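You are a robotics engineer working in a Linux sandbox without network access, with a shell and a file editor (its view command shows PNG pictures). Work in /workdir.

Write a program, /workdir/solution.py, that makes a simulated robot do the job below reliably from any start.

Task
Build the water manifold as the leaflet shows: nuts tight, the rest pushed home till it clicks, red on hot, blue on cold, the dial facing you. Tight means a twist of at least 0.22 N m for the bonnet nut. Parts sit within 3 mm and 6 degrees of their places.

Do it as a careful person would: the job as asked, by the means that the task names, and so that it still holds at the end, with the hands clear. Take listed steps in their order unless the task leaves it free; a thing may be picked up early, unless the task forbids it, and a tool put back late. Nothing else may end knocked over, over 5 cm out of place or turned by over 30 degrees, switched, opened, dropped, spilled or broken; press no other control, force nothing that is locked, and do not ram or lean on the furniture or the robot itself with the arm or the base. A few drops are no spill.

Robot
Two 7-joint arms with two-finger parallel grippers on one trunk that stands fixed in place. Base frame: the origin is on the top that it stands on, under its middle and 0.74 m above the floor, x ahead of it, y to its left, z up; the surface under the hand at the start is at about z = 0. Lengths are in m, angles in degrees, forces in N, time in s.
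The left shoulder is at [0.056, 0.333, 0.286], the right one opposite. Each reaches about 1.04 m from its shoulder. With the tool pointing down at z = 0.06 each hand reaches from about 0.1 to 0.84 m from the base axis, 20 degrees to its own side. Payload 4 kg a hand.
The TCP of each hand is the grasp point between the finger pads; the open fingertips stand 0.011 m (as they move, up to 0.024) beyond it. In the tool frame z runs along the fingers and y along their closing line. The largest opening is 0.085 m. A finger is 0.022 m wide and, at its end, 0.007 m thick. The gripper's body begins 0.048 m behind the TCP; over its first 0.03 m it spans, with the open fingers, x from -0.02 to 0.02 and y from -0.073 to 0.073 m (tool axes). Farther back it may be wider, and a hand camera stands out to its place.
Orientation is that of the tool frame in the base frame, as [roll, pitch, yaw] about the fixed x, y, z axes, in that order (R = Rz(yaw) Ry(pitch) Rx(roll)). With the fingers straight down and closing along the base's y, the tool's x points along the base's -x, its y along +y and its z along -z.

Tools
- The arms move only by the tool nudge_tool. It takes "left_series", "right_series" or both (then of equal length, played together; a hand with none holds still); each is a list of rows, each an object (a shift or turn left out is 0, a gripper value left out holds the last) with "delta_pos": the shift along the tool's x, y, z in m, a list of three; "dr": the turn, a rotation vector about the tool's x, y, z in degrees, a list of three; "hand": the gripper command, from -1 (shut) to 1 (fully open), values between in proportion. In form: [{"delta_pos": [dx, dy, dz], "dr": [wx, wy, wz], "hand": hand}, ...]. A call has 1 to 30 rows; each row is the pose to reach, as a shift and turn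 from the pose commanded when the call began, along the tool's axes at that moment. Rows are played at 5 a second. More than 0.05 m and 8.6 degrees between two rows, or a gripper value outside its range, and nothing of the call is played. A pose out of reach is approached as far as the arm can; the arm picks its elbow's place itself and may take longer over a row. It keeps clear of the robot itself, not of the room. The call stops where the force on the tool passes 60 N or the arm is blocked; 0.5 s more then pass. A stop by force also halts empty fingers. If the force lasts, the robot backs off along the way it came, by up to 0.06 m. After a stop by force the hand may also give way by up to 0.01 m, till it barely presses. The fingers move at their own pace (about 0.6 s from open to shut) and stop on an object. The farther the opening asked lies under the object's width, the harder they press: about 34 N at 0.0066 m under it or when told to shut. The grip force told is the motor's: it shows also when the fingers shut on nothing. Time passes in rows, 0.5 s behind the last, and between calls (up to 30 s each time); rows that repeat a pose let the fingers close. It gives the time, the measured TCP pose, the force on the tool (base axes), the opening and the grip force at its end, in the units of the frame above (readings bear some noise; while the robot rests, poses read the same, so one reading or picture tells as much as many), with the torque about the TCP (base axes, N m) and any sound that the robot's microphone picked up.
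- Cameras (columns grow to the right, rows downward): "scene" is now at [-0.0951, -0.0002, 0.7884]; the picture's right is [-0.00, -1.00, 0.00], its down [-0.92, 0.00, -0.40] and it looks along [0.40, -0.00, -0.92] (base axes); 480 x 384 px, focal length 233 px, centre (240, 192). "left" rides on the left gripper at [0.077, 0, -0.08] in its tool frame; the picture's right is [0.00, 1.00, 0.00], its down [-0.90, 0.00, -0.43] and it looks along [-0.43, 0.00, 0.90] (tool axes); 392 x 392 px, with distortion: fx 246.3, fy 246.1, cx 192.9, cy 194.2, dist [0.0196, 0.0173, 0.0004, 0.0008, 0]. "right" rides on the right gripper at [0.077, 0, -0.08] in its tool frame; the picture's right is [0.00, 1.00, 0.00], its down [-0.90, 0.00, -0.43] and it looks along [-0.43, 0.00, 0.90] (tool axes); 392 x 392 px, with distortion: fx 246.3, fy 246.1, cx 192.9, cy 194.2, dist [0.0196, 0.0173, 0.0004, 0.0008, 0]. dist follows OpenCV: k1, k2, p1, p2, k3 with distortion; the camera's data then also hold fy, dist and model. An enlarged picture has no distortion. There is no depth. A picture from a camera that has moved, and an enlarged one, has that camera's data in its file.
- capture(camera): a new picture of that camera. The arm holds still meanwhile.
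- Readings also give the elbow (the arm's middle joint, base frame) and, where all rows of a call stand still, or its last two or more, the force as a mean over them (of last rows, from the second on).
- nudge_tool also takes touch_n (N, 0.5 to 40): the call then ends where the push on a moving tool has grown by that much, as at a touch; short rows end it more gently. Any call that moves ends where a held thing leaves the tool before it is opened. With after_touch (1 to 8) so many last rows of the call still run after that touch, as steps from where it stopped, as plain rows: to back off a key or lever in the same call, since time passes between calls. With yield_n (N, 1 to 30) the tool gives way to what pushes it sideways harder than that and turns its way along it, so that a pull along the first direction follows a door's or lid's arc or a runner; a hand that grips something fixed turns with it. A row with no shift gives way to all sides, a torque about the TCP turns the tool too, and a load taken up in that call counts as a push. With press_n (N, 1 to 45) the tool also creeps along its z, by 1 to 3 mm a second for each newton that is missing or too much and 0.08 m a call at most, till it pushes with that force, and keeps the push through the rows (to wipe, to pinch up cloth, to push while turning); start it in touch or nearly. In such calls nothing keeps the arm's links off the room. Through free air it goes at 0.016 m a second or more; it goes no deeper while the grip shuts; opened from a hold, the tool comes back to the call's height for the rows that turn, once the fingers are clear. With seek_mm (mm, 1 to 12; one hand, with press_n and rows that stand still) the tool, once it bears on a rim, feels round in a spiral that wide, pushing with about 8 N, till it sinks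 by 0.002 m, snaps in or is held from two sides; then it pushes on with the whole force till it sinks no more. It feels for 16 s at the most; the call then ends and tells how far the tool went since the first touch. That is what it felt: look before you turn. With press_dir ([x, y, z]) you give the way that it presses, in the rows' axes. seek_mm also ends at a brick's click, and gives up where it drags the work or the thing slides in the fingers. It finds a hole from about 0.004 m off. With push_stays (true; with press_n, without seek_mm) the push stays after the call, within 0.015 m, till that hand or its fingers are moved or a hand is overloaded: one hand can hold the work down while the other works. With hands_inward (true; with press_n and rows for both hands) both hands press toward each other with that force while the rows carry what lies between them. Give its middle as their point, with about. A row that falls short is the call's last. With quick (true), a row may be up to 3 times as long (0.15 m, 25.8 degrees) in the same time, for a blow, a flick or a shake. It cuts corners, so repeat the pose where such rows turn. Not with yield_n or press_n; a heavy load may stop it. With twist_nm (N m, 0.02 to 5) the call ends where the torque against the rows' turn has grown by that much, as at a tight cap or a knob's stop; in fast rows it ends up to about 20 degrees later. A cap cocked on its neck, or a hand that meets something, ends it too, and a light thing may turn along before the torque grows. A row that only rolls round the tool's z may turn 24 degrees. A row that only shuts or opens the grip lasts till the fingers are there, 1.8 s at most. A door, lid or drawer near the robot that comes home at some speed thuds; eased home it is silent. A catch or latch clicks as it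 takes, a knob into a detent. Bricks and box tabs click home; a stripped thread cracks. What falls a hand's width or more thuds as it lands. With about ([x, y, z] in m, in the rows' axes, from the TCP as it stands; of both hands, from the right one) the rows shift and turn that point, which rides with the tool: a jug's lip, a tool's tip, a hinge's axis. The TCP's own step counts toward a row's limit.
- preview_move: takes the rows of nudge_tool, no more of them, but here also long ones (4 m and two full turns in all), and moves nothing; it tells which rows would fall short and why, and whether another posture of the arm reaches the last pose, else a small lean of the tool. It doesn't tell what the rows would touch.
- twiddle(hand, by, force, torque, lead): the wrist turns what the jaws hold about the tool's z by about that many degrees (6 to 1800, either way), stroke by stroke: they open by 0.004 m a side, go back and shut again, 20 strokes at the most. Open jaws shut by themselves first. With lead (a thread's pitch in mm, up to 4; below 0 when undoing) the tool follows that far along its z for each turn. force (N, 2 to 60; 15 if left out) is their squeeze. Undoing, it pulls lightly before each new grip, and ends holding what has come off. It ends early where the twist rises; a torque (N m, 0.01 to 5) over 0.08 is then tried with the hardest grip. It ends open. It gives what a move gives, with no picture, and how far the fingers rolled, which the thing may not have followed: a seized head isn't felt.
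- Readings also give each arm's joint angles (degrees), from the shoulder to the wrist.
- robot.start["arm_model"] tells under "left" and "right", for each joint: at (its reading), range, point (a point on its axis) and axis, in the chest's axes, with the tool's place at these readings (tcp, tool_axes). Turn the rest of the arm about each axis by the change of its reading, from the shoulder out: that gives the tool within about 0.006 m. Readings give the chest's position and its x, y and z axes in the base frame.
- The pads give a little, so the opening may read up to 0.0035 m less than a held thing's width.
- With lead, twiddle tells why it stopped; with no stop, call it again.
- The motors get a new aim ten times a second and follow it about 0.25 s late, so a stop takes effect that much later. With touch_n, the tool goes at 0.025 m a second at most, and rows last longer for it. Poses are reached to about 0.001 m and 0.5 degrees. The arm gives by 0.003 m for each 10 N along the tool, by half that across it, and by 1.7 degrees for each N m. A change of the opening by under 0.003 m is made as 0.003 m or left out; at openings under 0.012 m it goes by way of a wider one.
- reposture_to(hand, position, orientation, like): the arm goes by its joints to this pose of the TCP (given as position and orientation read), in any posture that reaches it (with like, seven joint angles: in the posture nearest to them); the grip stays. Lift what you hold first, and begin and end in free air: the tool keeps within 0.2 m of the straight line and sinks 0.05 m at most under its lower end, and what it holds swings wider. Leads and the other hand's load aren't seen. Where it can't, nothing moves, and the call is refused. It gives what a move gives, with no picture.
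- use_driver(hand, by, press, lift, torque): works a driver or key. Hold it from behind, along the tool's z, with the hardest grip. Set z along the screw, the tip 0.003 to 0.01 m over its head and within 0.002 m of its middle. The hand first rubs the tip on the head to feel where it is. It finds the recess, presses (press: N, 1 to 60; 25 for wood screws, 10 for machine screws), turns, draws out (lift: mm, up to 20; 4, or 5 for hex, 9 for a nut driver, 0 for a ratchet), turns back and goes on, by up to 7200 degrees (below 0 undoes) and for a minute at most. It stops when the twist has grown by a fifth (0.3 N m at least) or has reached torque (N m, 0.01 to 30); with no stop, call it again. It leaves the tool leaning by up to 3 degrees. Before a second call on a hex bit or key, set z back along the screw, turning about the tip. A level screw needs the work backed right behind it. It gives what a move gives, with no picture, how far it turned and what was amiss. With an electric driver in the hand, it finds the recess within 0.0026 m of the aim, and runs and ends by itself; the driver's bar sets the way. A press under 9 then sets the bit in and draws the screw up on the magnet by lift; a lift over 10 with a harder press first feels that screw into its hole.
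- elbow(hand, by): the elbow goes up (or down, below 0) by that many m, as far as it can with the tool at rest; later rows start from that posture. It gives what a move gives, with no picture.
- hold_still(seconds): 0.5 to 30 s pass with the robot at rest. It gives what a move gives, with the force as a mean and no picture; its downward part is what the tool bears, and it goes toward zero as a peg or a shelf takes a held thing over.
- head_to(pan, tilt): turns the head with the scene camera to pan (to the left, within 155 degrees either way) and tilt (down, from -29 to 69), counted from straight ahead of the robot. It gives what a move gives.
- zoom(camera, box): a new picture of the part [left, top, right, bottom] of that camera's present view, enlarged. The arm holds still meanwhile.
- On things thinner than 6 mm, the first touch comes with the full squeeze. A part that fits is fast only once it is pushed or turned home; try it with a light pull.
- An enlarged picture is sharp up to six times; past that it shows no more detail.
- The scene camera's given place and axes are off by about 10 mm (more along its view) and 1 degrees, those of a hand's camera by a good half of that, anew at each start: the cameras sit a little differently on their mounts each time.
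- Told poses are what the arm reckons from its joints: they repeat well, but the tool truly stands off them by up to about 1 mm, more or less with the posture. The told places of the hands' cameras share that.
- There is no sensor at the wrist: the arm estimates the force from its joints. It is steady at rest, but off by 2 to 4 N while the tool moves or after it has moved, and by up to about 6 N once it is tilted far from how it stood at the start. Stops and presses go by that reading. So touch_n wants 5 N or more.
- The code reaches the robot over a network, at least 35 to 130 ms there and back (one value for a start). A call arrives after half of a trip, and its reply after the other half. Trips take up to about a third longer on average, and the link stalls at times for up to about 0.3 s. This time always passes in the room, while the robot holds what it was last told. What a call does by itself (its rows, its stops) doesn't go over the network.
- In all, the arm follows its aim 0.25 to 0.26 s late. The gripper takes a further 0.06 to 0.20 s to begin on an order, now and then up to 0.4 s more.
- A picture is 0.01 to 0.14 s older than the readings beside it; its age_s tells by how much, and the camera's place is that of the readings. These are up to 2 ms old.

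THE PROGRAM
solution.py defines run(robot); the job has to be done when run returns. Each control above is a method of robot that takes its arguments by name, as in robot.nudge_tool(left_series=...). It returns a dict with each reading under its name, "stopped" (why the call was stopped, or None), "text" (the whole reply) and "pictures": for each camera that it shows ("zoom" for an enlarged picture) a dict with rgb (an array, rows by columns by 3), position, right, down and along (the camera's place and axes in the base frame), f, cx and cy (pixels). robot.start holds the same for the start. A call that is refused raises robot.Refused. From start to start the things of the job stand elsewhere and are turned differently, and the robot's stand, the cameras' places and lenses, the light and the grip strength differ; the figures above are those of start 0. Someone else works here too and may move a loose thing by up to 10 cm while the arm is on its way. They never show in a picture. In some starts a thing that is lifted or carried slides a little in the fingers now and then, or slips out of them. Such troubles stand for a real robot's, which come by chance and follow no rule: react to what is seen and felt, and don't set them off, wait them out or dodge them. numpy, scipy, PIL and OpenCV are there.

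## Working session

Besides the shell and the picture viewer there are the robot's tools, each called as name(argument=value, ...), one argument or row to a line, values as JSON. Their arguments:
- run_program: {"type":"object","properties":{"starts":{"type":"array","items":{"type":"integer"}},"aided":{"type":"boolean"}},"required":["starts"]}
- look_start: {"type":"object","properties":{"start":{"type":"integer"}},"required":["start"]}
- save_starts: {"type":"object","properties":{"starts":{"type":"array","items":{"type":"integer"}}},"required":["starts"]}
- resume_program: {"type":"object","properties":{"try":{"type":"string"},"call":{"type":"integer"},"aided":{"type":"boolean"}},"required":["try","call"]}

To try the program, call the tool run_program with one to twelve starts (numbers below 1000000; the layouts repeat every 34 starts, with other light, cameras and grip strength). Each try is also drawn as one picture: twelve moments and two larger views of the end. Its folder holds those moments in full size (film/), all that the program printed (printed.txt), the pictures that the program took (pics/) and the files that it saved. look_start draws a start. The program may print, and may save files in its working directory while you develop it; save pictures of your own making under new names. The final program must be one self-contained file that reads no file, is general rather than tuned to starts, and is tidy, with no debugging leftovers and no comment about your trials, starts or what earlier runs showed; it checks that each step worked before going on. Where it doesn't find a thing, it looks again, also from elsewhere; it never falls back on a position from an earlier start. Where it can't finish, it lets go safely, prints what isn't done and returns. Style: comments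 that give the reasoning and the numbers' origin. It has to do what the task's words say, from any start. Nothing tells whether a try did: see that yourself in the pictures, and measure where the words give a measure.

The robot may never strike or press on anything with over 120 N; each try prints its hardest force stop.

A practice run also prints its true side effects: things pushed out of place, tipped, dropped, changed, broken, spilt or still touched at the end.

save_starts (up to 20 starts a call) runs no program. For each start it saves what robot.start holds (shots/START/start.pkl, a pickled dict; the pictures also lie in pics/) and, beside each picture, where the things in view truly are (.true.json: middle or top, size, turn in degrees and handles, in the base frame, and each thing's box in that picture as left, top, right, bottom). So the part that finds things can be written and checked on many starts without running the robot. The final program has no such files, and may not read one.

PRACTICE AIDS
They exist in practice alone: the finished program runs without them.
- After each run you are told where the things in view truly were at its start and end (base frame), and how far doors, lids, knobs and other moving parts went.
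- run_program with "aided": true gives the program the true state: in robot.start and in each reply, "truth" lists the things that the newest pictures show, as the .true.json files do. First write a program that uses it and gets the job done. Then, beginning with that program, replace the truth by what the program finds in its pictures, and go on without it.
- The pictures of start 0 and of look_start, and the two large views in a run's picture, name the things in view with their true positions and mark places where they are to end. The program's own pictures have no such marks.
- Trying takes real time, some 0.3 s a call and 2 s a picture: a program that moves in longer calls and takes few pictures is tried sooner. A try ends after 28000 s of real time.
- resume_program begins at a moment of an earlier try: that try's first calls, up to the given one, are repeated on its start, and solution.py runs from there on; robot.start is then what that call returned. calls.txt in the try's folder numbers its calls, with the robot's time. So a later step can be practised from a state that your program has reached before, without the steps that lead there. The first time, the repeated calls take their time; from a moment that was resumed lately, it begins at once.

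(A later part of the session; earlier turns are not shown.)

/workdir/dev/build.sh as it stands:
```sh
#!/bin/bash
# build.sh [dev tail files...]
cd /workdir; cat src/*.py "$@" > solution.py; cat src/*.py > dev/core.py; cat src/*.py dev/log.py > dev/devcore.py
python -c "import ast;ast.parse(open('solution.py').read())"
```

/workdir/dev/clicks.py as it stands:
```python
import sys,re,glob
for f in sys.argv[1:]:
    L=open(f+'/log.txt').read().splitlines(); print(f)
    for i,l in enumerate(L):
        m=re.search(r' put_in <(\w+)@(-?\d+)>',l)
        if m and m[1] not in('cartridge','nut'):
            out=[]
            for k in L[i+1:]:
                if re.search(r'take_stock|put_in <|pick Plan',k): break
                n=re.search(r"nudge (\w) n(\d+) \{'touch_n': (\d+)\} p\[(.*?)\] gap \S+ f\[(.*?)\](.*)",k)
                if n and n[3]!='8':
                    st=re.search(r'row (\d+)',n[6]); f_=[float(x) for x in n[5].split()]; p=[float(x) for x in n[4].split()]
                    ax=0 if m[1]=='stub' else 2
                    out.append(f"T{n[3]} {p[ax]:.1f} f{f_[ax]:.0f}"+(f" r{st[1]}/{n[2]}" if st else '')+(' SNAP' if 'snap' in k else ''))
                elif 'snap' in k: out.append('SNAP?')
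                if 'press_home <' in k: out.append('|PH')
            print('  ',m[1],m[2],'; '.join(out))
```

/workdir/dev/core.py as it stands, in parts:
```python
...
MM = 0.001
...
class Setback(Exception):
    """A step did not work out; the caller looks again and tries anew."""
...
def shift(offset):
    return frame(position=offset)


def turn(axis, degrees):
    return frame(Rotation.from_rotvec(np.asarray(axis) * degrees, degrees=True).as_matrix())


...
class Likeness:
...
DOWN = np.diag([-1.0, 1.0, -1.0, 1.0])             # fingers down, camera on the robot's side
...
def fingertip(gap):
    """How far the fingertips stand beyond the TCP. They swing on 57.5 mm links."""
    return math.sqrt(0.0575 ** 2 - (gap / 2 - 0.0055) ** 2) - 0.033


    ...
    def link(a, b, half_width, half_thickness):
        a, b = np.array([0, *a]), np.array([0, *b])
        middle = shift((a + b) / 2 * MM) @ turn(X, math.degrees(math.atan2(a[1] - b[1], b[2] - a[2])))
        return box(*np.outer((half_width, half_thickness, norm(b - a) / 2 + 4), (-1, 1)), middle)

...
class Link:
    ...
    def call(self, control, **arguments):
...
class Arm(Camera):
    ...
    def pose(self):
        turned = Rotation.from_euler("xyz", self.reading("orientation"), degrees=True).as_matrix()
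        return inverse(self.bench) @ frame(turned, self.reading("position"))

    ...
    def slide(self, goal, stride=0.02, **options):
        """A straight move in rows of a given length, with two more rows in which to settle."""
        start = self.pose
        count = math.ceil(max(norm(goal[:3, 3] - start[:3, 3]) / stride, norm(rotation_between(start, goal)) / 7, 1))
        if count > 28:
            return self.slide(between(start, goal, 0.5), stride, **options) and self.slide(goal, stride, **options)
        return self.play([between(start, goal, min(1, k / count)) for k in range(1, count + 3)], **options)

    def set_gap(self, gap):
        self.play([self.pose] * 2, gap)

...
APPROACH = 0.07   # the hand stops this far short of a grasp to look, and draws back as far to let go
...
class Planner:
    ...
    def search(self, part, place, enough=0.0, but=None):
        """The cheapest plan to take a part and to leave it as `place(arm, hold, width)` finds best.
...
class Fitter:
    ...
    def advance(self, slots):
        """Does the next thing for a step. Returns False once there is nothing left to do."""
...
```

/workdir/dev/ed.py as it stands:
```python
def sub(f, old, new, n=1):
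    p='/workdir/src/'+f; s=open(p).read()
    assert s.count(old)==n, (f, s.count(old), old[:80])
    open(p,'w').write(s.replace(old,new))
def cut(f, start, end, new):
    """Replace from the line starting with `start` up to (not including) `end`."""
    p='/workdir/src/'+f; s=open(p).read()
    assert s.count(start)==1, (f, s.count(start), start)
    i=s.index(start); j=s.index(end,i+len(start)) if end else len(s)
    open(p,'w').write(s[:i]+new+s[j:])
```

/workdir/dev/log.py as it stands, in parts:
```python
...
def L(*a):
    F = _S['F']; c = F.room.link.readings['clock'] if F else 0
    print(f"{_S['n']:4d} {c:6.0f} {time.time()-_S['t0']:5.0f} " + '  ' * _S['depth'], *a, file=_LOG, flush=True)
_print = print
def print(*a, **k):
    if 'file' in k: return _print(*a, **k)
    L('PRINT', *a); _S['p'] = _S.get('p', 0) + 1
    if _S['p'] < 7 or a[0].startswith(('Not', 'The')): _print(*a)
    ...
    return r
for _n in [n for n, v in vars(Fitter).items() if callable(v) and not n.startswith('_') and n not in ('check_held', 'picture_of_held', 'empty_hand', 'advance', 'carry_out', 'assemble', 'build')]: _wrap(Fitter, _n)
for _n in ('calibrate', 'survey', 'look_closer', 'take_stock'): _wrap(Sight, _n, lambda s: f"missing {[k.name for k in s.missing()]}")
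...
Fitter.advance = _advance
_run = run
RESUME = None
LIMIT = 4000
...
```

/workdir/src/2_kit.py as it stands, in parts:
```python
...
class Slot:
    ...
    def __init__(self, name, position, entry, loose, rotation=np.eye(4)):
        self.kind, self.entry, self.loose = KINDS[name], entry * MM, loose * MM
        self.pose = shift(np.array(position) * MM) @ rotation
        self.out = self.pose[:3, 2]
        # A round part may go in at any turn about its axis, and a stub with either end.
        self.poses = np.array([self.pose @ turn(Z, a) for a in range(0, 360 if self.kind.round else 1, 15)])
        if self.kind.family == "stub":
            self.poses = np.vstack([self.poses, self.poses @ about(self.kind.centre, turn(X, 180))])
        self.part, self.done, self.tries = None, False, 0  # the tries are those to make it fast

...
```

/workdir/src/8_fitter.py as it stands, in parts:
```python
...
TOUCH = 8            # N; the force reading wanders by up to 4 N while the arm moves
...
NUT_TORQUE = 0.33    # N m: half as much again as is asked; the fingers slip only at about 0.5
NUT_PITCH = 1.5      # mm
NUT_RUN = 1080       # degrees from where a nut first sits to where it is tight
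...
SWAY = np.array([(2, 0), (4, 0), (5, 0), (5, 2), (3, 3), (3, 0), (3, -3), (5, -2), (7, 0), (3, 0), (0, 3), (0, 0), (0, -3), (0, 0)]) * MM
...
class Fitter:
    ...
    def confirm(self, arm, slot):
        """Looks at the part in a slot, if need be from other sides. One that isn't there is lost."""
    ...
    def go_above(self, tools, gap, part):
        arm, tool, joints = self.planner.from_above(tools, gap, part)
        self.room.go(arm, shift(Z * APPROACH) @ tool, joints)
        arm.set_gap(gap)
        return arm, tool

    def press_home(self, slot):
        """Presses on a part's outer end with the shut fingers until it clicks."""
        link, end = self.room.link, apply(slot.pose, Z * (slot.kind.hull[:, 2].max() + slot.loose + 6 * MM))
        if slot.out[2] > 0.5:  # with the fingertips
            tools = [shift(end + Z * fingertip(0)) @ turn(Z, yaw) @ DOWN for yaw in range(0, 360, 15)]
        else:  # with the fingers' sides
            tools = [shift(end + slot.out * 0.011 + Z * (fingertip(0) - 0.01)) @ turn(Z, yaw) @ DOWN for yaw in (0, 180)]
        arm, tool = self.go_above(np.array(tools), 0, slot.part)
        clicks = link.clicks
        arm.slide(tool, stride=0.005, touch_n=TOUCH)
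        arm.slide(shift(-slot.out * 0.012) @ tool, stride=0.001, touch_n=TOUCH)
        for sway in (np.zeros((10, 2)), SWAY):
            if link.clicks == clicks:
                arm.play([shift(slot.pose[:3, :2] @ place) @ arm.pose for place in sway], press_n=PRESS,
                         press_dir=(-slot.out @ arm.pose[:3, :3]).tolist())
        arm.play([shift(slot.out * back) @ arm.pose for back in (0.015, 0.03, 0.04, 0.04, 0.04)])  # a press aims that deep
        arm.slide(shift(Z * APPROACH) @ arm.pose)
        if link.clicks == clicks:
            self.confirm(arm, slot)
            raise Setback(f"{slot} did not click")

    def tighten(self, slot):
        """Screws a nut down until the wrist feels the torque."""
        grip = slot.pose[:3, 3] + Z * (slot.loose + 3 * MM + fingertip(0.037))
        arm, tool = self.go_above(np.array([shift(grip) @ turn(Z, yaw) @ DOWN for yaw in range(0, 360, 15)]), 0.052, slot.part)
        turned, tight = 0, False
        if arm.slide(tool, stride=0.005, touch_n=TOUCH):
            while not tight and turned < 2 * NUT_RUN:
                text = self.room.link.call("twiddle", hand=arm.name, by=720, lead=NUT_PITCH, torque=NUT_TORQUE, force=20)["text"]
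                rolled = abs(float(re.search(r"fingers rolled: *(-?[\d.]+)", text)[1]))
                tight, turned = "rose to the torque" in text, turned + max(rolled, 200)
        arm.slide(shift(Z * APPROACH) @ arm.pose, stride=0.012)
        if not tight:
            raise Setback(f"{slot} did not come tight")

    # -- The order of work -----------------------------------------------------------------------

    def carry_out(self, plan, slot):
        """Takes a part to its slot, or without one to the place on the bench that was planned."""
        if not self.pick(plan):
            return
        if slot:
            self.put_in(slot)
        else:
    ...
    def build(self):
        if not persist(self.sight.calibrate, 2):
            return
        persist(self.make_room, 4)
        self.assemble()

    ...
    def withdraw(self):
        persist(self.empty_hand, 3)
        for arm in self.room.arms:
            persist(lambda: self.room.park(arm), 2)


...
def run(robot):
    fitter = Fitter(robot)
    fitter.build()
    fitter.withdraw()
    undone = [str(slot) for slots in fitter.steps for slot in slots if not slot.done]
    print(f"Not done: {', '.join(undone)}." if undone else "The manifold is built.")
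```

```bash
cd /workdir && cat src/6_sight.py
```

```text
# ------------------------------------------------------------------------------------------------
# Sight: calibrating the cameras on the manifold, and keeping track of the loose parts.
# ------------------------------------------------------------------------------------------------

def levelled(pose):
    return shift((*pose[:2, 3], 0)) @ turn(Z, math.degrees(math.atan2(pose[1, 0], pose[0, 0])))


def reconcile(fits, bench):
    """The bench's pose and the correction of a hand camera's mount that make several views agree.
    Each fit is (view, the bench's pose as its camera sees it, the point looked at)."""
    # The bench is level and at z = 0 but for the arm's own error, and a mount is off by about 6 mm
    # and 0.6 degrees. Single views scatter by 0.4 mm and 0.12 degrees.
    doubts = np.array([0.03, 0.03, 0.0006, 0.1, 0.1, 3, 0.007, 0.007, 0.007, 0.6, 0.6, 0.6])

    def poses(amounts):
        return bench @ small_move((amounts * doubts)[:6]), small_move((amounts * doubts)[6:])

    def misfit(amounts):
        place, correction = poses(amounts)
        errors = [(inverse(view.told @ correction @ seen) @ place, point) for view, seen, point in fits]
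        return np.concatenate([amounts] + [np.append((apply(error, point) - point) / (0.4 * MM),
                                                     rotation_between(np.eye(4), error) / 0.12)
                                           for error, point in errors])

    return poses(least_squares(misfit, least_squares(misfit, np.zeros(12)).x, loss="soft_l1", f_scale=2).x)


class Sight:
    def __init__(self, room):
        self.room, self.refuted, self.doubtful = room, [], []
        self.looks = 0  # since a part was last lost
        # A grid over the bench, with how likely a missing part is to be at each point. Before any
        # look, that is the less the farther from the manifold.
        self.grid = np.array([(x, y, 12) for x in range(BENCH_X[0] + 30, BENCH_X[1], 25)
                              for y in range(BENCH_Y[0] + 25, BENCH_Y[1], 25)]) * MM
        self.odds = np.exp(-norm(self.grid / (0.3, 0.6, 1)) ** 2)

    def head_picture(self, point, width):
        head = self.room.head
        # The mast's top holds the camera, so it is no blocker.
        blockers = [s for s in self.room.robot_solids() if distance([s], self.head_pose[:3, 3], 0.2) > 0.15]
        return head.aim(self.head_pose, point, width, blockers)

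    def hand_picture(self, arm, point, width):
        return arm.picture(point, width, self.room.robot_solids(but=arm))

    def find_bench(self):
        """Finds the manifold with the head camera, turning the head if it doesn't show."""
        room, head = self.room, self.room.head
        guesses = np.array(list(itertools.product(np.arange(0.1, 0.7, 0.014), np.arange(-0.4, 0.4, 0.014),
                                                  np.arange(-90, 91, 5))))
        for head_angles in (None, (0, 60), (30, 60), (-30, 60)):
            if head_angles:
                room.link.call("head_to", pan=head_angles[0], tilt=head_angles[1])
                room.pan, room.tilt = head_angles
            head.bench = np.eye(4)
            whole = head.snapshot(np.zeros(2), 1, [])
            score, bench = match_bench_colours(whole, guesses, (0.014, 0.014, 4))
            if score > 0.55:  # the manifold scores 0.7 or more, anything else under 0.45
                for camera in (head, *room.arms):
                    camera.bench = bench
                self.head_told, self.head_angles = whole.told, (room.pan, room.tilt)
                return
        raise Setback("the manifold is not to be seen")

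    @property
    def head_pose(self):
        return inverse(self.room.head.bench) @ self.head_told

    def calibrate_head(self):
        """Fits the bench in the head camera's own terms, which takes up that camera's error."""
        for width in (1.0, 0.8, 1.2):
            view = self.head_picture(np.zeros(3), width)
            pose, quality, _ = fit_edges([view], BENCH_MODEL, np.eye(4), freedoms((X, Y, Z), (X, Y, Z), 0.008, 0.8))
            if quality > 0.5:
                self.room.head.bench = self.room.head.bench @ pose
                return
        raise Setback("the head camera could not be calibrated on the manifold")

    def find_leaflet(self):
        for width in (0.9, 1.3):
            contrast, pose = match_leaflet(self.head_picture(np.array([0.15, 0, 0.05]), width))
            if contrast > 0.15:  # it gives 0.3 to 0.45
                self.room.leaflet = moved(pose, LEAFLET)
                return
        raise Setback("the leaflet, which the hands must keep clear of, is not to be seen")

    def calibrate_hand(self, arm):
        """Views the manifold from several sides. Its pose and the error of the camera's mount are
        what makes the views agree: the mount's error turns with the hand, and the bench does not."""
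        room, side, fits = self.room, 1 if arm.name == "left" else -1, []
        arm.bench = levelled(room.head.bench)
        wishes = [(0.08, 0, 0), (-0.08, 0, -25), (0, 70, 0), (0.08, 170, 15), (0.1, -90, 0), (0, 45, -20), (0.05, -45, 15)]
        for y, yaw, tilt in wishes:
            if len(fits) == 5:
                break
            point = np.array([-0.02, y * side, 0.04])
            angles = np.array(list(itertools.product(range(-45, 46, 15), (-20, -10, 0, 10, 20))))
            tools, joints, cost = room.viewpoints(arm, point, 0.27, angles + (yaw * side, tilt))
            cost += abs(angles).sum(1) / 30
            if np.isinf(cost.min()):
                continue
            try:
                room.go(arm, tools[cost.argmin()], joints[cost.argmin()])
            except Setback as setback:
                print(f"A view of the manifold is left out: {setback}.")
                continue
            view = self.hand_picture(arm, point, 0.36)
            _, rough = match_bench_colours(view, np.zeros((1, 3)), (0.015, 0.015, 1.5))
            pose, quality, _ = max((fit_edges([view], BENCH_MODEL, guess, freedoms((X, Y, Z), (X, Y, Z), 0.007, 0.7),
                                              passes=(1, 0.5, 0.2)) for guess in (np.eye(4), rough)), key=lambda fit: fit[1])
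            if quality > 0.6:
                fits.append((view, inverse(view.camera) @ pose, point))
                if len(fits) == 1:
                    arm.bench = levelled(arm.bench @ pose)
        if len(fits) < 3:
            raise Setback(f"the {arm.name} camera could not be calibrated on the manifold")
        arm.bench, arm.correction = reconcile(fits, arm.bench)

    def calibrate(self):
        self.find_bench()
        self.find_leaflet()
        for arm in self.room.arms:
            self.room.park(arm)
        self.calibrate_head()
        self.find_leaflet()
        for arm in self.room.arms:
            self.calibrate_hand(arm)

    def missing(self):
        known = [part.kind for part in self.room.loose + self.room.fitted]
        return [kind for kind in KINDS.values() if known.count(kind) < kind.count]

    def suspect(self, point):
        """A part was lost at this point. Moved by someone or dropped, it is likely within 0.15 m."""
        self.odds = np.maximum(self.odds, 0.02 + np.exp(-(norm((self.grid - point)[:, :2]) / 0.15) ** 2))
        self.looks = 0

    def recheck(self, view, part):
        """Refits a known part that a view shows, and forgets it if it isn't there."""
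        room, pixel = self.room, view.pixel_size(part.centre)
        if not in_plain_view(view, part.kind, part.pose, steep=0.25):
            return
        others = room.leaflet + room.part_solids(but=part)
        views = [view] + [part.view] * (part.rest == LEANING and part.view is not None)
        fit = settle(views, part, 3 * MM, others)
        if fit and fit.score < 0.65 and part.rest != LEANING and part.view and pixel < 0.8 * MM:
            propped = settle([view, part.view], Part(part.kind, part.pose), 3 * MM, others)
            fit = propped if propped and propped.score > max(fit.score, FOUND) else fit
        if fit is None:
            return
        if fit.score < STILL_THERE:
            room.loose.remove(part)
            self.refuted.append(Part(part.kind, part.pose, view=view))
            self.suspect(part.centre)
        elif pixel < 1.2 * part.pixel or norm(fit.centre - part.centre) > 4 * MM:
            part.pose, part.rest, part.score, part.view = fit.pose, fit.rest, fit.score, view

    def borne_out(self, part):
        """Whether a doubtful part was seen at the same place before, from another side. If not, that
        place is marked for a look: against the light, a pale part hardly shows on the bench."""
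        alike = [old for old in self.doubtful if old.kind is part.kind and old.rest == part.rest
                 and norm(old.centre - part.centre) < 0.004]
        if any(angle_between(old.view.eye - part.centre, part.view.eye - part.centre) > 20 for old in alike):
            return part.kind in self.missing()
        if not alike:
            self.odds[norm(self.grid - part.centre) < 0.035] += 1
        self.doubtful.append(part)
        return False

    def update(self, view, thorough=False):
        """Brings what is known of the loose parts up to date with a view."""
        room = self.room
        for part in list(room.loose):
            self.recheck(view, part)
        for part in find_parts(view, room.loose + room.fitted, room.leaflet, self.missing(), thorough):
            if part.score <= FOUND and not self.borne_out(part):
                continue
            rivals = [old for old in room.loose if part.overlaps(old.solids) or old.overlaps(part.solids)]
            refuted = any(old.kind is part.kind and norm(old.centre - part.centre) < 0.008
                          and old.pixel < 0.8 * part.pixel and part.score < 0.75 for old in self.refuted)
            if not refuted and all(old.score < part.score for old in rivals):
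                room.loose = [old for old in room.loose if old not in rivals] + [part]
        for kind in KINDS.values():  # of too many, the worst fit was a stain or another part's end
            same = sorted((part for part in room.loose if part.kind is kind), key=lambda part: part.score)
            if len(same) + sum(part.kind is kind for part in room.fitted) > kind.count and same[0].score < 0.68:
                room.loose.remove(same[0])

    def mark_seen(self, view, share_left):
        seen = view.frames(self.grid, 0.04 / view.pixel_size(view.at_height(view.size / 2, 0)))
        seen &= unit(view.eye - self.grid)[:, 2] > STEEP
        self.odds[seen & view.shows(self.grid, FIXTURES + self.room.leaflet + self.room.part_solids())] *= share_left

    def survey(self):
        """With the arms out of its way, the head camera looks the bench over in six pieces."""
        for arm in self.room.arms:
            self.room.park(arm)
        self.room.turn_head(*self.head_angles)
        points = [np.array([x, y, 0]) for x in (-0.21, 0.12) for y in (-0.37, 0, 0.37)]
        for point in sorted(points, key=lambda point: -self.odds[norm(self.grid - point) < 0.2].sum()):
            if self.missing():
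                view = self.head_picture(point, 0.52)
                self.mark_seen(view, 0.1)
                self.update(view)

    def look_closer(self):
        """Takes a hand camera to where a missing part is likeliest to be."""
        room = self.room
        solids = FIXTURES + room.leaflet + room.part_solids()
        self.odds[distance(solids + room.mast() + [s for arm in room.arms for s in arm.base_solids()], self.grid) < 0.004] = 0
        nearness = np.exp(-(norm(self.grid[:, None] - self.grid) / 0.07) ** 2)
        spot = (nearness @ self.odds).argmax()
        near, choices = nearness[spot] > 0.1, []
        weights = (self.odds * nearness[spot])[near]
        for arm in room.arms:
            tools, joints, cost = room.viewpoints(arm, self.grid[spot], 0.27, itertools.product(range(0, 360, 30), (-20, 0, 25)))
            for k in np.flatnonzero(np.isfinite(cost)):
                eye = (tools[k] @ arm.mount)[:3, 3]
                blocked = hidden(solids + room.robot_solids(but=arm), eye, self.grid[near]) @ weights / weights.sum()
                choices.append((cost[k] + 10 * blocked + room.chance.random() * 2, arm, tools[k], joints[k]))
        self.odds[near] *= 0.6  # also if there is no way to look there
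        if choices:
            _, arm, tool, joints = min(choices, key=lambda choice: choice[0])
            room.go(arm, tool, joints)
            view = self.hand_picture(arm, self.grid[spot], 0.34)
            self.mark_seen(view, 0.15)
            self.update(view, thorough=True)

    def take_stock(self, wanted):
        """Looks for missing parts: briefly whenever one is lost, since it could be in the fingers'
        way, and at length if none of the wanted kinds is at hand."""
        while self.missing():
            stuck = wanted and not any(part.kind in wanted for part in self.room.loose)
            if self.looks >= (50 if stuck else 7):
                break
            self.looks += 1
            try:
                self.survey() if self.looks % 16 == 1 else self.look_closer()
            except Setback as setback:
                print(f"A view of the bench is left out: {setback}.")

    def local_shift(self, view, blockers):
        """How far the manifold seems from its place in a close view: the arm's error in this posture."""
        pose, quality, _ = fit_edges([view], BENCH_MODEL, np.eye(4), freedoms((X, Y), (), 0.001) + freedoms([Z], (), 0.0003),
                                     blockers, passes=(1,))
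        return pose[:3, 3] if quality > 0.55 and norm(pose[:3, 3]) < 0.003 else np.zeros(3)
```

```bash
cd /workdir && cat > /tmp/exp.py <<'E'
RESUME=('021_start2',346)
def EXPERIMENT(F):
    for _ in range(2):
        try: F.advance(F.steps[3])
        except Setback as e: print('Setback',e)
        if F.steps[3][0].done: break
    _print([s.done for s in F.steps[3]])
E
dev/build.sh dev/log.py /tmp/exp.py
```

```text
(no output)
```

resume_program(
  try="021_start2",
  call=346,
  aided=true,
)

```text
start 2: the program ran to its end; ended at 1208 s after 18 calls; force stops 0; side effects: none; picture: runs/022_start2/film.png
truly, at the start (base frame, m): valve cartridge middle [0.33, 0.283, 0.026], turned -175.0 degrees; valve cartridge middle [0.097, 0.219, 0.026], turned 66.0 degrees; valve cartridge middle [0.255, -0.307, 0.026], turned -150.0 degrees; bonnet nut middle [0.235, 0.282, 0.008], turned 177.0 degrees; red valve wheel middle [0.16, -0.05, 0.01], turned 115.0 degrees; red pipe stub middle [0.238, -0.357, 0.016], turned -90.0 degrees; bonnet nut middle [0.423, 0.345, 0.008], turned -40.0 degrees; red valve wheel middle [0.16, -0.203, 0.01], turned 98.0 degrees; red pipe stub middle [0.238, 0.049, 0.016], turned -90.0 degrees; blue valve wheel middle [0.174, 0.237, 0.01], turned -111.0 degrees; blue pipe stub middle [0.238, -0.401, 0.016], turned -90.0 degrees; bonnet nut middle [0.49, -0.395, 0.008], turned 173.0 degrees; blue valve wheel middle [0.38, -0.601, 0.01], turned -77.0 degrees; blue pipe stub middle [0.238, 0.093, 0.016], turned -90.0 degrees; hammer arrester middle [0.245, 0.149, 0.013], turned -90.0 degrees; hammer arrester middle [0.027, -0.43, 0.013], turned -107.0 degrees
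truly, at the end (base frame, m): valve cartridge middle [0.376, -0.02, 0.088], turned 30.0 degrees; bonnet nut middle [0.375, -0.087, 0.082], turned 11.0 degrees; red valve wheel middle [0.376, -0.02, 0.112], turned -32.0 degrees; red pipe stub middle [0.238, -0.357, 0.016], turned -90.0 degrees; bonnet nut middle [0.375, -0.02, 0.082], turned 144.0 degrees; red valve wheel middle [0.375, -0.087, 0.112], turned -45.0 degrees; red pipe stub middle [0.299, -0.02, 0.046], turned 90.0 degrees; bonnet nut middle [0.375, -0.29, 0.082], turned -130.0 degrees; blue valve wheel middle [0.375, -0.222, 0.112], turned 164.0 degrees; blue pipe stub middle [0.238, -0.401, 0.016], turned -90.0 degrees; bonnet nut middle [0.375, -0.223, 0.082], turned 9.0 degrees; blue valve wheel middle [0.376, -0.29, 0.113], turned -62.0 degrees; blue pipe stub middle [0.238, 0.093, 0.016], turned -90.0 degrees; hammer arrester middle [0.245, 0.149, 0.013], turned -90.0 degrees; hammer arrester middle [0.027, -0.43, 0.013], turned -107.0 degrees; pressure gauge middle [0.613, -0.495, 0.011], turned -20.0 degrees
Setback the red pipe stub at y = 135 mm did not click
[True, False, False, False]
calls 364 clock 1208 real 602
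```

```bash
cd /workdir; cat runs/022_start2/log.txt | cut -c1-220
```

```text
 346   1168   576  press_home <stub@135>
 346   1168   576    go_above arr(2, 4, 4) 0 <red pipe stub leaning [-75.5 134.7  45.6] s1.00>
 346   1168   576      travel right [[-144.   134.7  129.8] z[0.0, 0.0, -1.0]] arr(7,) arr(0, 3)
 347   1169   577      . nudge r n2  p[-143.2  135.   130.1] gap 0.0 f[ 1.5 -1.5 -0.4]
 347   1169   577    =go_above (right, [[-144.   134.7   59.8] z[0.0, 0.0, -1.0]]) 
 348   1173   579    . nudge r n17 {'touch_n': 8} p[-144.1  134.4   59.2] gap 0.0 f[ 1.9 -2.4  0.4]
 349   1175   581    . nudge r n15 {'touch_n': 8} p[-142.8  134.2   59.4] gap 0.0 f[ 0.7 -2.2  1. ] stopped in row 8 (right hand)
 350   1178   583    . nudge r n10 {'press_n': 38} p[-140.9  132.3   58.7] gap 0.0 f[-37.7  -0.1   4.9]
 351   1181   586    . nudge r n14 {'press_n': 38} p[-135.6  133.8   62.4] gap 0.0 f[-39.    0.1  14.6]
 352   1182   586    . nudge r n5  p[-154.1  135.4   58.6] gap 0.0 f[ 2.6 -2.  -2. ]
 353   1184   587    . nudge r n6  p[-153.3  135.3  128. ] gap 0.0 f[ 2.5 -2.  -0.7]
 353   1184   587    confirm right <stub@135>
 353   1184   587      seen_in right <stub@135>
 354   1184   588        . view right seen_in
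 354   1184   588        judge seen_in red pipe stub moved [-0.6  0.6 -0. ] turned [0. 0. 0.] score 0.27 seen 0.24
 354   1184   588      travel right [[-132.3  148.5  172.1] z[0.24, -0.09, -0.97]] arr(7,) arr(0, 3)
 355   1187   589      seen_in right <stub@135>
 356   1187   590        . view right seen_in
 356   1187   590        judge seen_in red pipe stub moved [-0.1  1.6 -0.5] turned [0. 0. 0.] score 0.85 seen 0.77
 356   1187   590      =seen_in [[-27.1 136.3  45.1] z[-1.0, 0.0, 0.0]] 
 356   1187   590    =confirm [[-27.1 136.3  45.1] z[-1.0, 0.0, 0.0]] 
 356   1187   590  !press_home: the red pipe stub at y = 135 mm did not click
 356   1187   590  PRINT Setback the red pipe stub at y = 135 mm did not click
 356   1187   590  press_home <stub@135>
 356   1187   590    go_above arr(2, 4, 4) 0 <red pipe stub leaning [-75.5 134.7  45.6] s1.00>
 356   1187   590      travel right [[-144.   134.7  129.8] z[0.0, 0.0, -1.0]] arr(7,) arr(0, 3)
 358   1191   592      . nudge r n2  p[-143.7  135.   130.1] gap 0.0 f[ 2.6 -0.6  0.5]
 358   1191   592    =go_above (right, [[-144.   134.7   59.8] z[0.0, 0.0, -1.0]]) 
 359   1195   594    . nudge r n17 {'touch_n': 8} p[-144.   134.7   59.4] gap 0.0 f[ 2.6 -1.1  0.8]
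 360   1199   596    . nudge r n15 {'touch_n': 8} p[-136.5  134.3   59.6] gap 0.0 f[ 1.3 -1.5  1.2] stopped in row 14 (right hand)
 361   1201   598    . nudge r n10 {'press_n': 38} p[-135.6  133.1   59.7] gap 0.0 f[-38.1  -0.6   9.3]
 362   1204   601    . nudge r n14 {'press_n': 38} p[-135.6  132.9   63.6] gap 0.0 f[-39.9  -3.4  17.5] heard: snap
 363   1206   602    . nudge r n5  p[-153.7  134.7   58.1] gap 0.0 f[ 2.4 -2.4  0.1]
 364   1208   602    . nudge r n6  p[-153.9  135.7  128.4] gap 0.0 f[ 0.4 -2.8  0.7]
```

```bash
cd /workdir && cat dev/ed.py && python - <<'E'
import sys; sys.path.insert(0,'dev')
from ed import *
f='src/8_fitter.py'
sub(f,'for sway in (np.zeros((10, 2)), SWAY):','for sway in (np.zeros((10, 2)), SWAY, SWAY[::-1]):')
cut(f,'    def tighten(self, slot):','    # -- The order of work','''    def twiddle(self, arm, degrees):
        """Turns the nut between the fingers. Returns how far they rolled, and whether it got tight."""
        text = self.room.link.call("twiddle", hand=arm.name, by=degrees, lead=math.copysign(NUT_PITCH, degrees),
                                   torque=NUT_TORQUE, force=20)["text"]
        return abs(float(re.search(r"fingers rolled: *(-?[\\d.]+)", text)[1])), "rose to the torque" in text

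    def tighten(self, slot):
        """Screws a nut down until the wrist feels the torque."""
        grip, gap = slot.pose[:3, 3] + Z * (slot.loose + 3 * MM + fingertip(0.037)), 0.052
        arm, tool = self.go_above(np.array([shift(grip) @ turn(Z, yaw) @ DOWN for yaw in range(0, 360, 15)]), gap, slot.part)
        tight = False
        if arm.slide(tool, stride=0.005, touch_n=TOUCH):
            for _ in range(4):
                rolled, tight = self.twiddle(arm, 720)
                slot.turned += rolled
                if tight:
                    break
            if tight and slot.turned < NUT_RUN - 360:  # it is cocked on its thread, and has to start afresh
                self.twiddle(arm, -slot.turned - 30)
                arm.set_gap(gap)
                slot.turned, tight = 0, False
        arm.slide(shift(Z * APPROACH) @ arm.pose, stride=0.012)
        if not tight:
            self.confirm(arm, slot)
            raise Setback(f"{slot} did not come tight")

''')
sub(f,'''    fitter.build()
    fitter.withdraw()
''','''    try:
        fitter.build()
    except Exception as error:  # whatever it was, the hands must not be left holding or touching anything
        print(f"The work was broken off: {error!r}.")
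    fitter.withdraw()
''')
sub('src/2_kit.py','self.part, self.done, self.tries = None, False, 0  # the tries are those to make it fast','''self.part, self.done = None, False
        self.tries, self.turned = 0, 0  # the tries to make it fast, and how far a nut has been screwed on''')
sub('dev/log.py','''_run = run
''','''_bld = Fitter.build
def _build(self):
    try: _bld(self)
    except Exception:
        L(traceback.format_exc()); _print(traceback.format_exc()[-900:]); raise
Fitter.build = _build
_run = run
''')
sub('dev/log.py',"'assemble', 'build')","'assemble', 'build', 'twiddle')")
E
sed -n '/def tighten/,/order of work/p' src/8_fitter.py | tail -8; dev/build.sh dev/log.py
```

```text
def sub(f, old, new, n=1):
    p='/workdir/src/'+f; s=open(p).read()
    assert s.count(old)==n, (f, s.count(old), old[:80])
    open(p,'w').write(s.replace(old,new))
def cut(f, start, end, new):
    """Replace from the line starting with `start` up to (not including) `end`."""
    p='/workdir/src/'+f; s=open(p).read()
    assert s.count(start)==1, (f, s.count(start), start)
    i=s.index(start); j=s.index(end,i+len(start)) if end else len(s)
    open(p,'w').write(s[:i]+new+s[j:])
                text = self.room.link.call("twiddle", hand=arm.name, by=720, lead=NUT_PITCH, torque=NUT_TORQUE, force=20)["text"]
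                rolled = abs(float(re.search(r"fingers rolled: *(-?[\d.]+)", text)[1]))
                tight, turned = "rose to the torque" in text, turned + max(rolled, 200)
        arm.slide(shift(Z * APPROACH) @ arm.pose, stride=0.012)
        if not tight:
            raise Setback(f"{slot} did not come tight")

    # -- The order of work -----------------------------------------------------------------------Traceback (most recent call last):
  File "<stdin>", line 4, in <module>
  File "/workdir/dev/ed.py", line 2, in sub
    p='/workdir/src/'+f; s=open(p).read()
                           ~~~~^^^
FileNotFoundError: [Errno 2] No such file or directory: '/workdir/src/src/8_fitter.py'
```

```bash
cd /workdir && python - <<'E'
import sys; sys.path.insert(0,'dev')
from ed import *
f='8_fitter.py'
sub(f,'for sway in (np.zeros((10, 2)), SWAY):','for sway in (np.zeros((10, 2)), SWAY, SWAY[::-1]):')
cut(f,'    def tighten(self, slot):','    # -- The order of work','''    def twiddle(self, arm, degrees):
        """Turns the nut between the fingers. Returns how far they rolled, and whether it got tight."""
        text = self.room.link.call("twiddle", hand=arm.name, by=degrees, lead=math.copysign(NUT_PITCH, degrees),
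                                   torque=NUT_TORQUE, force=20)["text"]
        return abs(float(re.search(r"fingers rolled: *(-?[\\d.]+)", text)[1])), "rose to the torque" in text

    def tighten(self, slot):
        """Screws a nut down until the wrist feels the torque."""
        grip, gap = slot.pose[:3, 3] + Z * (slot.loose + 3 * MM + fingertip(0.037)), 0.052
        arm, tool = self.go_above(np.array([shift(grip) @ turn(Z, yaw) @ DOWN for yaw in range(0, 360, 15)]), gap, slot.part)
        tight = False
        if arm.slide(tool, stride=0.005, touch_n=TOUCH):
            for _ in range(4):
                rolled, tight = self.twiddle(arm, 720)
                slot.turned += rolled
                if tight:
                    break
            if tight and slot.turned < NUT_RUN - 360:  # it is cocked on its thread, and has to start afresh
                self.twiddle(arm, -slot.turned - 30)
                arm.set_gap(gap)
                slot.turned, tight = 0, False
        arm.slide(shift(Z * APPROACH) @ arm.pose, stride=0.012)
        if not tight:
            self.confirm(arm, slot)
            raise Setback(f"{slot} did not come tight")

''')
sub(f,'''    fitter.build()
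    fitter.withdraw()
''','''    try:
        fitter.build()
    except Exception as error:  # whatever it was, the hands must not be left holding or touching anything
        print(f"The work was broken off: {error!r}.")
    fitter.withdraw()
''')
sub('2_kit.py','self.part, self.done, self.tries = None, False, 0  # the tries are those to make it fast','''self.part, self.done = None, False
        self.tries, self.turned = 0, 0  # the tries to make it fast, and how far a nut has been screwed on''')
sub('../dev/log.py','''_run = run
''','''_bld = Fitter.build
def _build(self):
    try: _bld(self)
    except Exception:
        L(traceback.format_exc()); _print(traceback.format_exc()[-900:]); raise
Fitter.build = _build
_run = run
''')
sub('../dev/log.py',"'assemble', 'build')","'assemble', 'build', 'twiddle')")
E
dev/build.sh dev/log.py
```

```text
(no output)
```

run_program(
  starts=[2,5,10,1],
  aided=true,
)

```text
start 2: the program ran to its end; ended at 1511 s after 469 calls; force stops 0; side effects: none; picture: runs/023_start2/film.png
truly, at the start (base frame, m): valve cartridge middle [0.33, 0.283, 0.026], turned -175.0 degrees; valve cartridge middle [0.097, 0.219, 0.026], turned 66.0 degrees; valve cartridge middle [0.255, -0.307, 0.026], turned -150.0 degrees; bonnet nut middle [0.235, 0.282, 0.008], turned 177.0 degrees; red valve wheel middle [0.16, -0.05, 0.01], turned 115.0 degrees; red pipe stub middle [0.238, -0.357, 0.016], turned -90.0 degrees; bonnet nut middle [0.423, 0.345, 0.008], turned -40.0 degrees; red valve wheel middle [0.16, -0.203, 0.01], turned 98.0 degrees; red pipe stub middle [0.238, 0.049, 0.016], turned -90.0 degrees; blue valve wheel middle [0.174, 0.237, 0.01], turned -111.0 degrees; blue pipe stub middle [0.238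, -0.401, 0.016], turned -90.0 degrees; bonnet nut middle [0.49, -0.395, 0.008], turned 173.0 degrees; blue valve wheel middle [0.38, -0.601, 0.01], turned -77.0 degrees; blue pipe stub middle [0.238, 0.093, 0.016], turned -90.0 degrees; hammer arrester middle [0.245, 0.149, 0.013], turned -90.0 degrees; hammer arrester middle [0.027, -0.43, 0.013], turned -107.0 degrees
truly, at the end (base frame, m): valve cartridge middle [0.374, -0.02, 0.088], turned 106.0 degrees; valve cartridge middle [0.375, -0.086, 0.088], turned -74.0 degrees; valve cartridge middle [0.375, -0.223, 0.088], turned -127.0 degrees; bonnet nut middle [0.375, -0.087, 0.082], turned 11.0 degrees; red valve wheel middle [0.374, -0.02, 0.112], turned -31.0 degrees; red pipe stub middle [0.299, -0.087, 0.046], turned 90.0 degrees; bonnet nut middle [0.375, -0.02, 0.082], turned 149.0 degrees; red valve wheel middle [0.375, -0.086, 0.112], turned 30.0 degrees; red pipe stub middle [0.299, -0.02, 0.046], turned 90.0 degrees; bonnet nut middle [0.375, -0.29, 0.082], turned -9.0 degrees; blue valve wheel middle [0.375, -0.223, 0.112], turned 103.0 degrees; blue pipe stub middle [0.299, -0.29, 0.046], turned 90.0 degrees; bonnet nut middle [0.375, -0.223, 0.082], turned 2.0 degrees; blue valve wheel middle [0.375, -0.29, 0.112], turned -27.0 degrees; blue pipe stub middle [0.299, -0.223, 0.046], turned 90.0 degrees; hammer arrester middle [0.375, 0.045, 0.111], turned -172.0 degrees
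Setback: a blue valve wheel slipped out of the fingers.
The manifold is built.
calls 469 clock 1511 real 916

start 5: the program ran to its end; ended at 1598 s after 468 calls; force stops 0; side effects: none; picture: runs/023_start5/film.png
truly, at the start (base frame, m): valve cartridge middle [0.439, 0.325, 0.026], turned 176.0 degrees; valve cartridge middle [0.449, 0.001, 0.026], turned -6.0 degrees; valve cartridge middle [0.442, -0.167, 0.026], turned -34.0 degrees; valve cartridge middle [0.098, -0.046, 0.026], turned -82.0 degrees; bonnet nut middle [0.199, 0.098, 0.008], turned 174.0 degrees; red valve wheel middle [0.091, 0.24, 0.01], turned 66.0 degrees; red pipe stub middle [0.238, -0.157, 0.016], turned -90.0 degrees; bonnet nut middle [0.453, 0.273, 0.008], turned -3.0 degrees; red valve wheel middle [0.201, -0.254, 0.01], turned 67.0 degrees; red pipe stub middle [0.238, 0.249, 0.016], turned -90.0 degrees; bonnet nut middle [0.254, 0.04, 0.008], turned -95.0 degrees; blue valve wheel middle [0.175, 0.369, 0.01], turned -153.0 degrees; blue pipe stub middle [0.238, -0.201, 0.016], turned -90.0 degrees; bonnet nut middle [0.263, -0.079, 0.008], turned 151.0 degrees; blue valve wheel middle [0.148, 0.012, 0.01], turned 154.0 degrees; blue pipe stub middle [0.238, 0.293, 0.016], turned -90.0 degrees
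truly, at the end (base frame, m): valve cartridge middle [0.375, 0.18, 0.088], turned 29.0 degrees; valve cartridge middle [0.375, 0.114, 0.088], turned -144.0 degrees; valve cartridge middle [0.375, -0.023, 0.088], turned 140.0 degrees; bonnet nut middle [0.375, 0.113, 0.082], turned 1.0 degrees; red valve wheel middle [0.375, 0.18, 0.112], turned 78.0 degrees; red pipe stub middle [0.299, 0.113, 0.046], turned 90.0 degrees; bonnet nut middle [0.375, 0.18, 0.082], turned -96.0 degrees; red valve wheel middle [0.375, 0.114, 0.112], turned -75.0 degrees; red pipe stub middle [0.299, 0.18, 0.046], turned 90.0 degrees; bonnet nut middle [0.375, -0.023, 0.082], turned 93.0 degrees; blue valve wheel middle [0.375, -0.023, 0.112], turned 63.0 degrees; blue pipe stub middle [0.299, -0.09, 0.046], turned -90.0 degrees; bonnet nut middle [0.375, -0.09, 0.082], turned -14.0 degrees; blue valve wheel middle [0.375, -0.089, 0.112], turned 26.0 degrees; blue pipe stub middle [0.299, -0.023, 0.046], turned 90.0 degrees; hammer arrester middle [0.375, 0.245, 0.111], turned 52.0 degrees
Setback: the right arm was stopped: stopped (right hand): the held thing left the tool; the commanded pose is now the measured one.
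Setback: a hammer arrester slipped out of the fingers.
The manifold is built.
calls 468 clock 1598 real 929

start 10: the program ran to its end; ended at 1813 s after 570 calls; force stops 0; side effects: none; picture: runs/023_start10/film.png
truly, at the start (base frame, m): valve cartridge middle [0.495, 0.023, 0.026], turned 121.0 degrees; valve cartridge middle [0.142, 0.255, 0.026], turned 24.0 degrees; valve cartridge middle [0.446, -0.218, 0.026], turned -124.0 degrees; valve cartridge middle [0.145, -0.362, 0.026], turned -126.0 degrees; bonnet nut middle [0.487, 0.198, 0.008], turned -23.0 degrees; red valve wheel middle [0.378, 0.212, 0.01], turned 21.0 degrees; red pipe stub middle [0.238, -0.257, 0.016], turned -90.0 degrees; bonnet nut middle [0.282, 0.413, 0.008], turned 75.0 degrees; red valve wheel middle [0.234, -0.077, 0.01], turned -119.0 degrees; red pipe stub middle [0.238, 0.149, 0.016], turned -90.0 degrees; bonnet nut middle [0.512, -0.494, 0.008], turned -27.0 degrees; blue valve wheel middle [0.189, 0.409, 0.01], turned -133.0 degrees; blue pipe stub middle [0.238, -0.301, 0.016], turned -90.0 degrees; bonnet nut middle [0.557, -0.337, 0.008], turned 104.0 degrees; blue valve wheel middle [0.219, -0.435, 0.01], turned -126.0 degrees; blue pipe stub middle [0.238, 0.193, 0.016], turned -90.0 degrees
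truly, at the end (base frame, m): valve cartridge middle [0.375, 0.013, 0.088], turned -15.0 degrees; valve cartridge middle [0.375, 0.08, 0.088], turned -114.0 degrees; valve cartridge middle [0.375, -0.122, 0.088], turned 92.0 degrees; bonnet nut middle [0.375, 0.013, 0.082], turned 170.0 degrees; red valve wheel middle [0.375, 0.08, 0.112], turned -133.0 degrees; red pipe stub middle [0.299, 0.013, 0.046], turned 90.0 degrees; bonnet nut middle [0.375, 0.08, 0.082], turned -18.0 degrees; red valve wheel middle [0.375, 0.013, 0.112], turned 90.0 degrees; red pipe stub middle [0.299, 0.08, 0.046], turned 90.0 degrees; blue valve wheel middle [0.375, -0.122, 0.112], turned 76.0 degrees; blue pipe stub middle [0.299, -0.19, 0.046], turned -90.0 degrees; bonnet nut middle [0.375, -0.123, 0.082], turned -64.0 degrees; blue valve wheel middle [0.375, -0.189, 0.112], turned 121.0 degrees; blue pipe stub middle [0.299, -0.123, 0.046], turned 90.0 degrees; hammer arrester middle [0.375, 0.145, 0.111], turned 99.0 degrees; hammer arrester middle [0.375, -0.255, 0.111], turned -65.0 degrees
Setback: the blue valve wheel has shifted in the fingers, and is to be taken anew.
The manifold is built.
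calls 570 clock 1813 real 1058

start 1: the program ran to its end; ended at 1394 s after 415 calls; force stops 0; side effects: none; picture: runs/023_start1/film.png
truly, at the start (base frame, m): valve cartridge middle [0.231, -0.072, 0.026], turned 88.0 degrees; valve cartridge middle [0.461, 0.175, 0.026], turned -40.0 degrees; valve cartridge middle [0.386, -0.292, 0.026], turned 140.0 degrees; bonnet nut middle [0.327, 0.165, 0.008], turned 168.0 degrees; red valve wheel middle [0.178, -0.028, 0.01], turned -81.0 degrees; red pipe stub middle [0.188, -0.307, 0.016], turned -90.0 degrees; bonnet nut middle [0.396, 0.087, 0.008], turned -135.0 degrees; red valve wheel middle [0.035, -0.171, 0.01], turned -3.0 degrees; red pipe stub middle [0.188, 0.099, 0.016], turned -90.0 degrees; blue valve wheel middle [0.252, 0.252, 0.01], turned -180.0 degrees; blue pipe stub middle [0.188, -0.351, 0.016], turned -90.0 degrees; bonnet nut middle [0.209, -0.22, 0.008], turned -75.0 degrees; blue pipe stub middle [0.188, 0.143, 0.016], turned -90.0 degrees; hammer arrester middle [0.354, 0.362, 0.013], turned 64.0 degrees; hammer arrester middle [0.047, -0.471, 0.013], turned 127.0 degrees; pressure gauge middle [0.278, -0.572, 0.011], turned -134.0 degrees
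truly, at the end (base frame, m): valve cartridge middle [0.326, -0.037, 0.088], turned -59.0 degrees; valve cartridge middle [0.325, 0.03, 0.088], turned 169.0 degrees; valve cartridge middle [0.325, -0.173, 0.088], turned -162.0 degrees; valve cartridge middle [0.325, -0.239, 0.088], turned 151.0 degrees; bonnet nut middle [0.325, 0.03, 0.082], turned -2.0 degrees; red valve wheel middle [0.325, 0.03, 0.112], turned 132.0 degrees; red pipe stub middle [0.249, -0.037, 0.046], turned 90.0 degrees; bonnet nut middle [0.325, -0.037, 0.082], turned 54.0 degrees; red valve wheel middle [0.326, -0.037, 0.112], turned -148.0 degrees; red pipe stub middle [0.249, 0.03, 0.046], turned 90.0 degrees; bonnet nut middle [0.325, -0.24, 0.082], turned -85.0 degrees; blue valve wheel middle [0.325, -0.173, 0.112], turned 145.0 degrees; blue pipe stub middle [0.249, -0.24, 0.046], turned -90.0 degrees; bonnet nut middle [0.325, -0.173, 0.082], turned 117.0 degrees; blue valve wheel middle [0.325, -0.239, 0.112], turned -67.0 degrees; blue pipe stub middle [0.249, -0.173, 0.046], turned 90.0 degrees
The manifold is built.
calls 415 clock 1394 real 818
```

```bash
cd /workdir; for r in 023_start2 023_start5 023_start10 023_start1; do echo == $r; grep -n -E "PRINT|REFUSED|press_home <|put_down fn" runs/$r/log.txt | cut -c1-130; grep -h "fingers rolled" runs/$r/log.txt | sed 's/.*fingers rolled: //' | cut -c1-5 | tr '\n' ' '; echo; done; python dev/clicks.py runs/023_start* | tail -50
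```

```text
== 023_start2
9:   7     13    13      REFUSED {'hand': 'left', 'position': [0.32276004715950746, -0.06368209227252497, 0.2035540421750039], 'li
484: 238    933   581  press_home <wheel@135>
538: 262    985   610  press_home <wheel@68>
602: 295   1064   654  PRINT Setback: a blue valve wheel slipped out of the fingers.
667: 328   1133   712  press_home <wheel@-135>
917: 442   1440   880  put_down fn
972: 469   1511   916  PRINT The manifold is built.
720.0 359.0 720.0 371.0 720.0 360.0 720.0 359.0 
== 023_start5
476: 224    939   557  press_home <wheel@135>
530: 249   1000   590  press_home <wheel@68>
622: 294   1107   650  press_home <wheel@-135>
847: 398   1385   788  PRINT Setback: the right arm was stopped: stopped (right hand): the held thing left the tool; the commanded
848: 398   1385   788  PRINT Setback: a hammer arrester slipped out of the fingers.
869: 409   1413   804  put_down fn
938: 442   1526   889  put_down fn
993: 468   1598   929  PRINT The manifold is built.
720.0 353.0 720.0 362.0 720.0 369.0 720.0 370.0 
== 023_start10
82:  72    197   160    put_down fn
115:  89    233   180    put_down fn
661: 362   1303   776  press_home <wheel@68>
740: 401   1388   824  PRINT Setback: the blue valve wheel has shifted in the fingers, and is to be taken anew.
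741: 401   1388   824  put_down fn
1038: 541   1738  1020  put_down fn
1094: 570   1813  1058  PRINT The manifold is built.
720.0 373.0 720.0 363.0 720.0 366.0 720.0 366.0 
== 023_start1
569: 264   1014   621  press_home <wheel@-135>
821: 388   1331   783  put_down fn
876: 415   1394   818  PRINT The manifold is built.
720.0 370.0 720.0 364.0 720.0 370.0 720.0 376.0 
runs/023_start1
   wheel 135 T10 128.6 f6; T20 125.5 f-1 r13/15 SNAP
   wheel 68 T10 130.2 f3; T20 129.1 f-0 r12/15 SNAP
   wheel -68 T10 128.4 f4; T20 126.8 f-2 r10/15 SNAP
   wheel -135 T10 130.5 f2; T20 130.5 f1 r9/15; |PH; SNAP?
   stub 135 T10 -76.0 f-4; T20 -74.8 f1 r16/22 SNAP
   stub 68 T10 -77.7 f-3; T20 -76.3 f-2 r15/22 SNAP
   stub -68 T10 -76.4 f-5; T20 -75.1 f0 r11/22 SNAP
   stub -135 T10 -76.9 f-3; T20 -75.5 f-2 r22/22 SNAP
   arrester 200 T10 123.3 f2; T20 121.7 f-0 r11/15 SNAP
   arrester -200 T10 139.7 f1; T20 138.6 f-1 r11/16 SNAP
   gauge -3 T10 136.7 f-2; T20 135.1 f-1 r11/15 SNAP
runs/023_start10
   wheel 135 T10 129.0 f5; T20 124.6 f21 SNAP
   wheel 68 T10 128.7 f3; T20 128.6 f2 r11/15; |PH; SNAP?
   wheel -68 T10 131.8 f7; T20 130.2 f3 r10/15 SNAP
   wheel -135 
   wheel -135 T10 128.0 f7; T20 126.9 f1 r9/15 SNAP
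   stub 135 T10 -75.2 f-2; T20 -73.7 f-1 r16/22 SNAP
   stub 68 T10 -77.9 f-2; T20 -76.8 f-1 r15/22 SNAP
   stub -68 T10 -76.0 f-6; T20 -74.5 f-1 r15/22 SNAP
   stub -135 T10 -77.5 f-3; T20 -76.2 f-0 r19/22 SNAP
   arrester 200 T10 120.7 f2; T20 119.3 f3 r11/15 SNAP
   arrester -200 T10 128.6 f5; T20 127.0 f3 r11/15 SNAP
   gauge -3 T10 136.1 f3; T20 134.6 f1 r12/15 SNAP
runs/023_start2
   wheel 135 T10 128.8 f5; T20 126.6 f3 r14/15; |PH; SNAP?
   wheel 68 T10 128.2 f7; T20 125.5 f23; |PH; SNAP?
   wheel -68 T10 130.6 f6; T20 128.3 f0 r12/15 SNAP
   wheel -135 T10 128.7 f6; T20 128.6 f4 r9/15; |PH; SNAP?
   stub 135 T10 -78.0 f0; T20 -76.4 f2 r15/22 SNAP
   stub 68 T10 -76.5 f-2; T20 -75.2 f-0 r17/22 SNAP
   stub -68 T10 -80.7 f-4; T20 -79.4 f0 r19/22 SNAP
   stub -135 T10 -77.7 f-4; T20 -76.0 f-1 r22/22 SNAP
   arrester 200 T10 113.8 f2; T20 112.4 f1 r13/15 SNAP
   arrester -200 T10 144.1 f3; T20 142.9 f1 r12/16 SNAP
   gauge -3 T10 136.3 f2; T20 134.8 f0 r12/15 SNAP
runs/023_start5
   wheel 135 T10 131.2 f5; T20 129.6 f23; |PH; SNAP?
   wheel 68 T10 128.8 f2; T20 126.2 f0 r13/15; |PH; SNAP?
   wheel -68 T10 130.1 f6; T20 127.5 f1 r14/15 SNAP
   wheel -135 T10 130.7 f3; T20 130.8 f0 r12/15; |PH; SNAP?
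   stub 135 T10 -76.5 f-3; T20 -75.5 f1 r18/22 SNAP
   stub 68 T10 -76.7 f-3 r18/18; T20 -75.5 f-2 r13/22 SNAP
   stub -68 T10 -78.2 f-5; T20 -76.8 f-2 r15/22 SNAP
   stub -135 T10 -76.2 f-6; T20 -74.8 f-1 r19/22 SNAP
   arrester 200 T10 115.3 f-1; T20 113.6 f1 r11/15 SNAP
   arrester -200 
   arrester -200 T10 125.0 f0; T20 123.1 f1 r14/15 SNAP
   gauge -3 T10 135.6 f1; T20 134.1 f2 r12/15 SNAP
```

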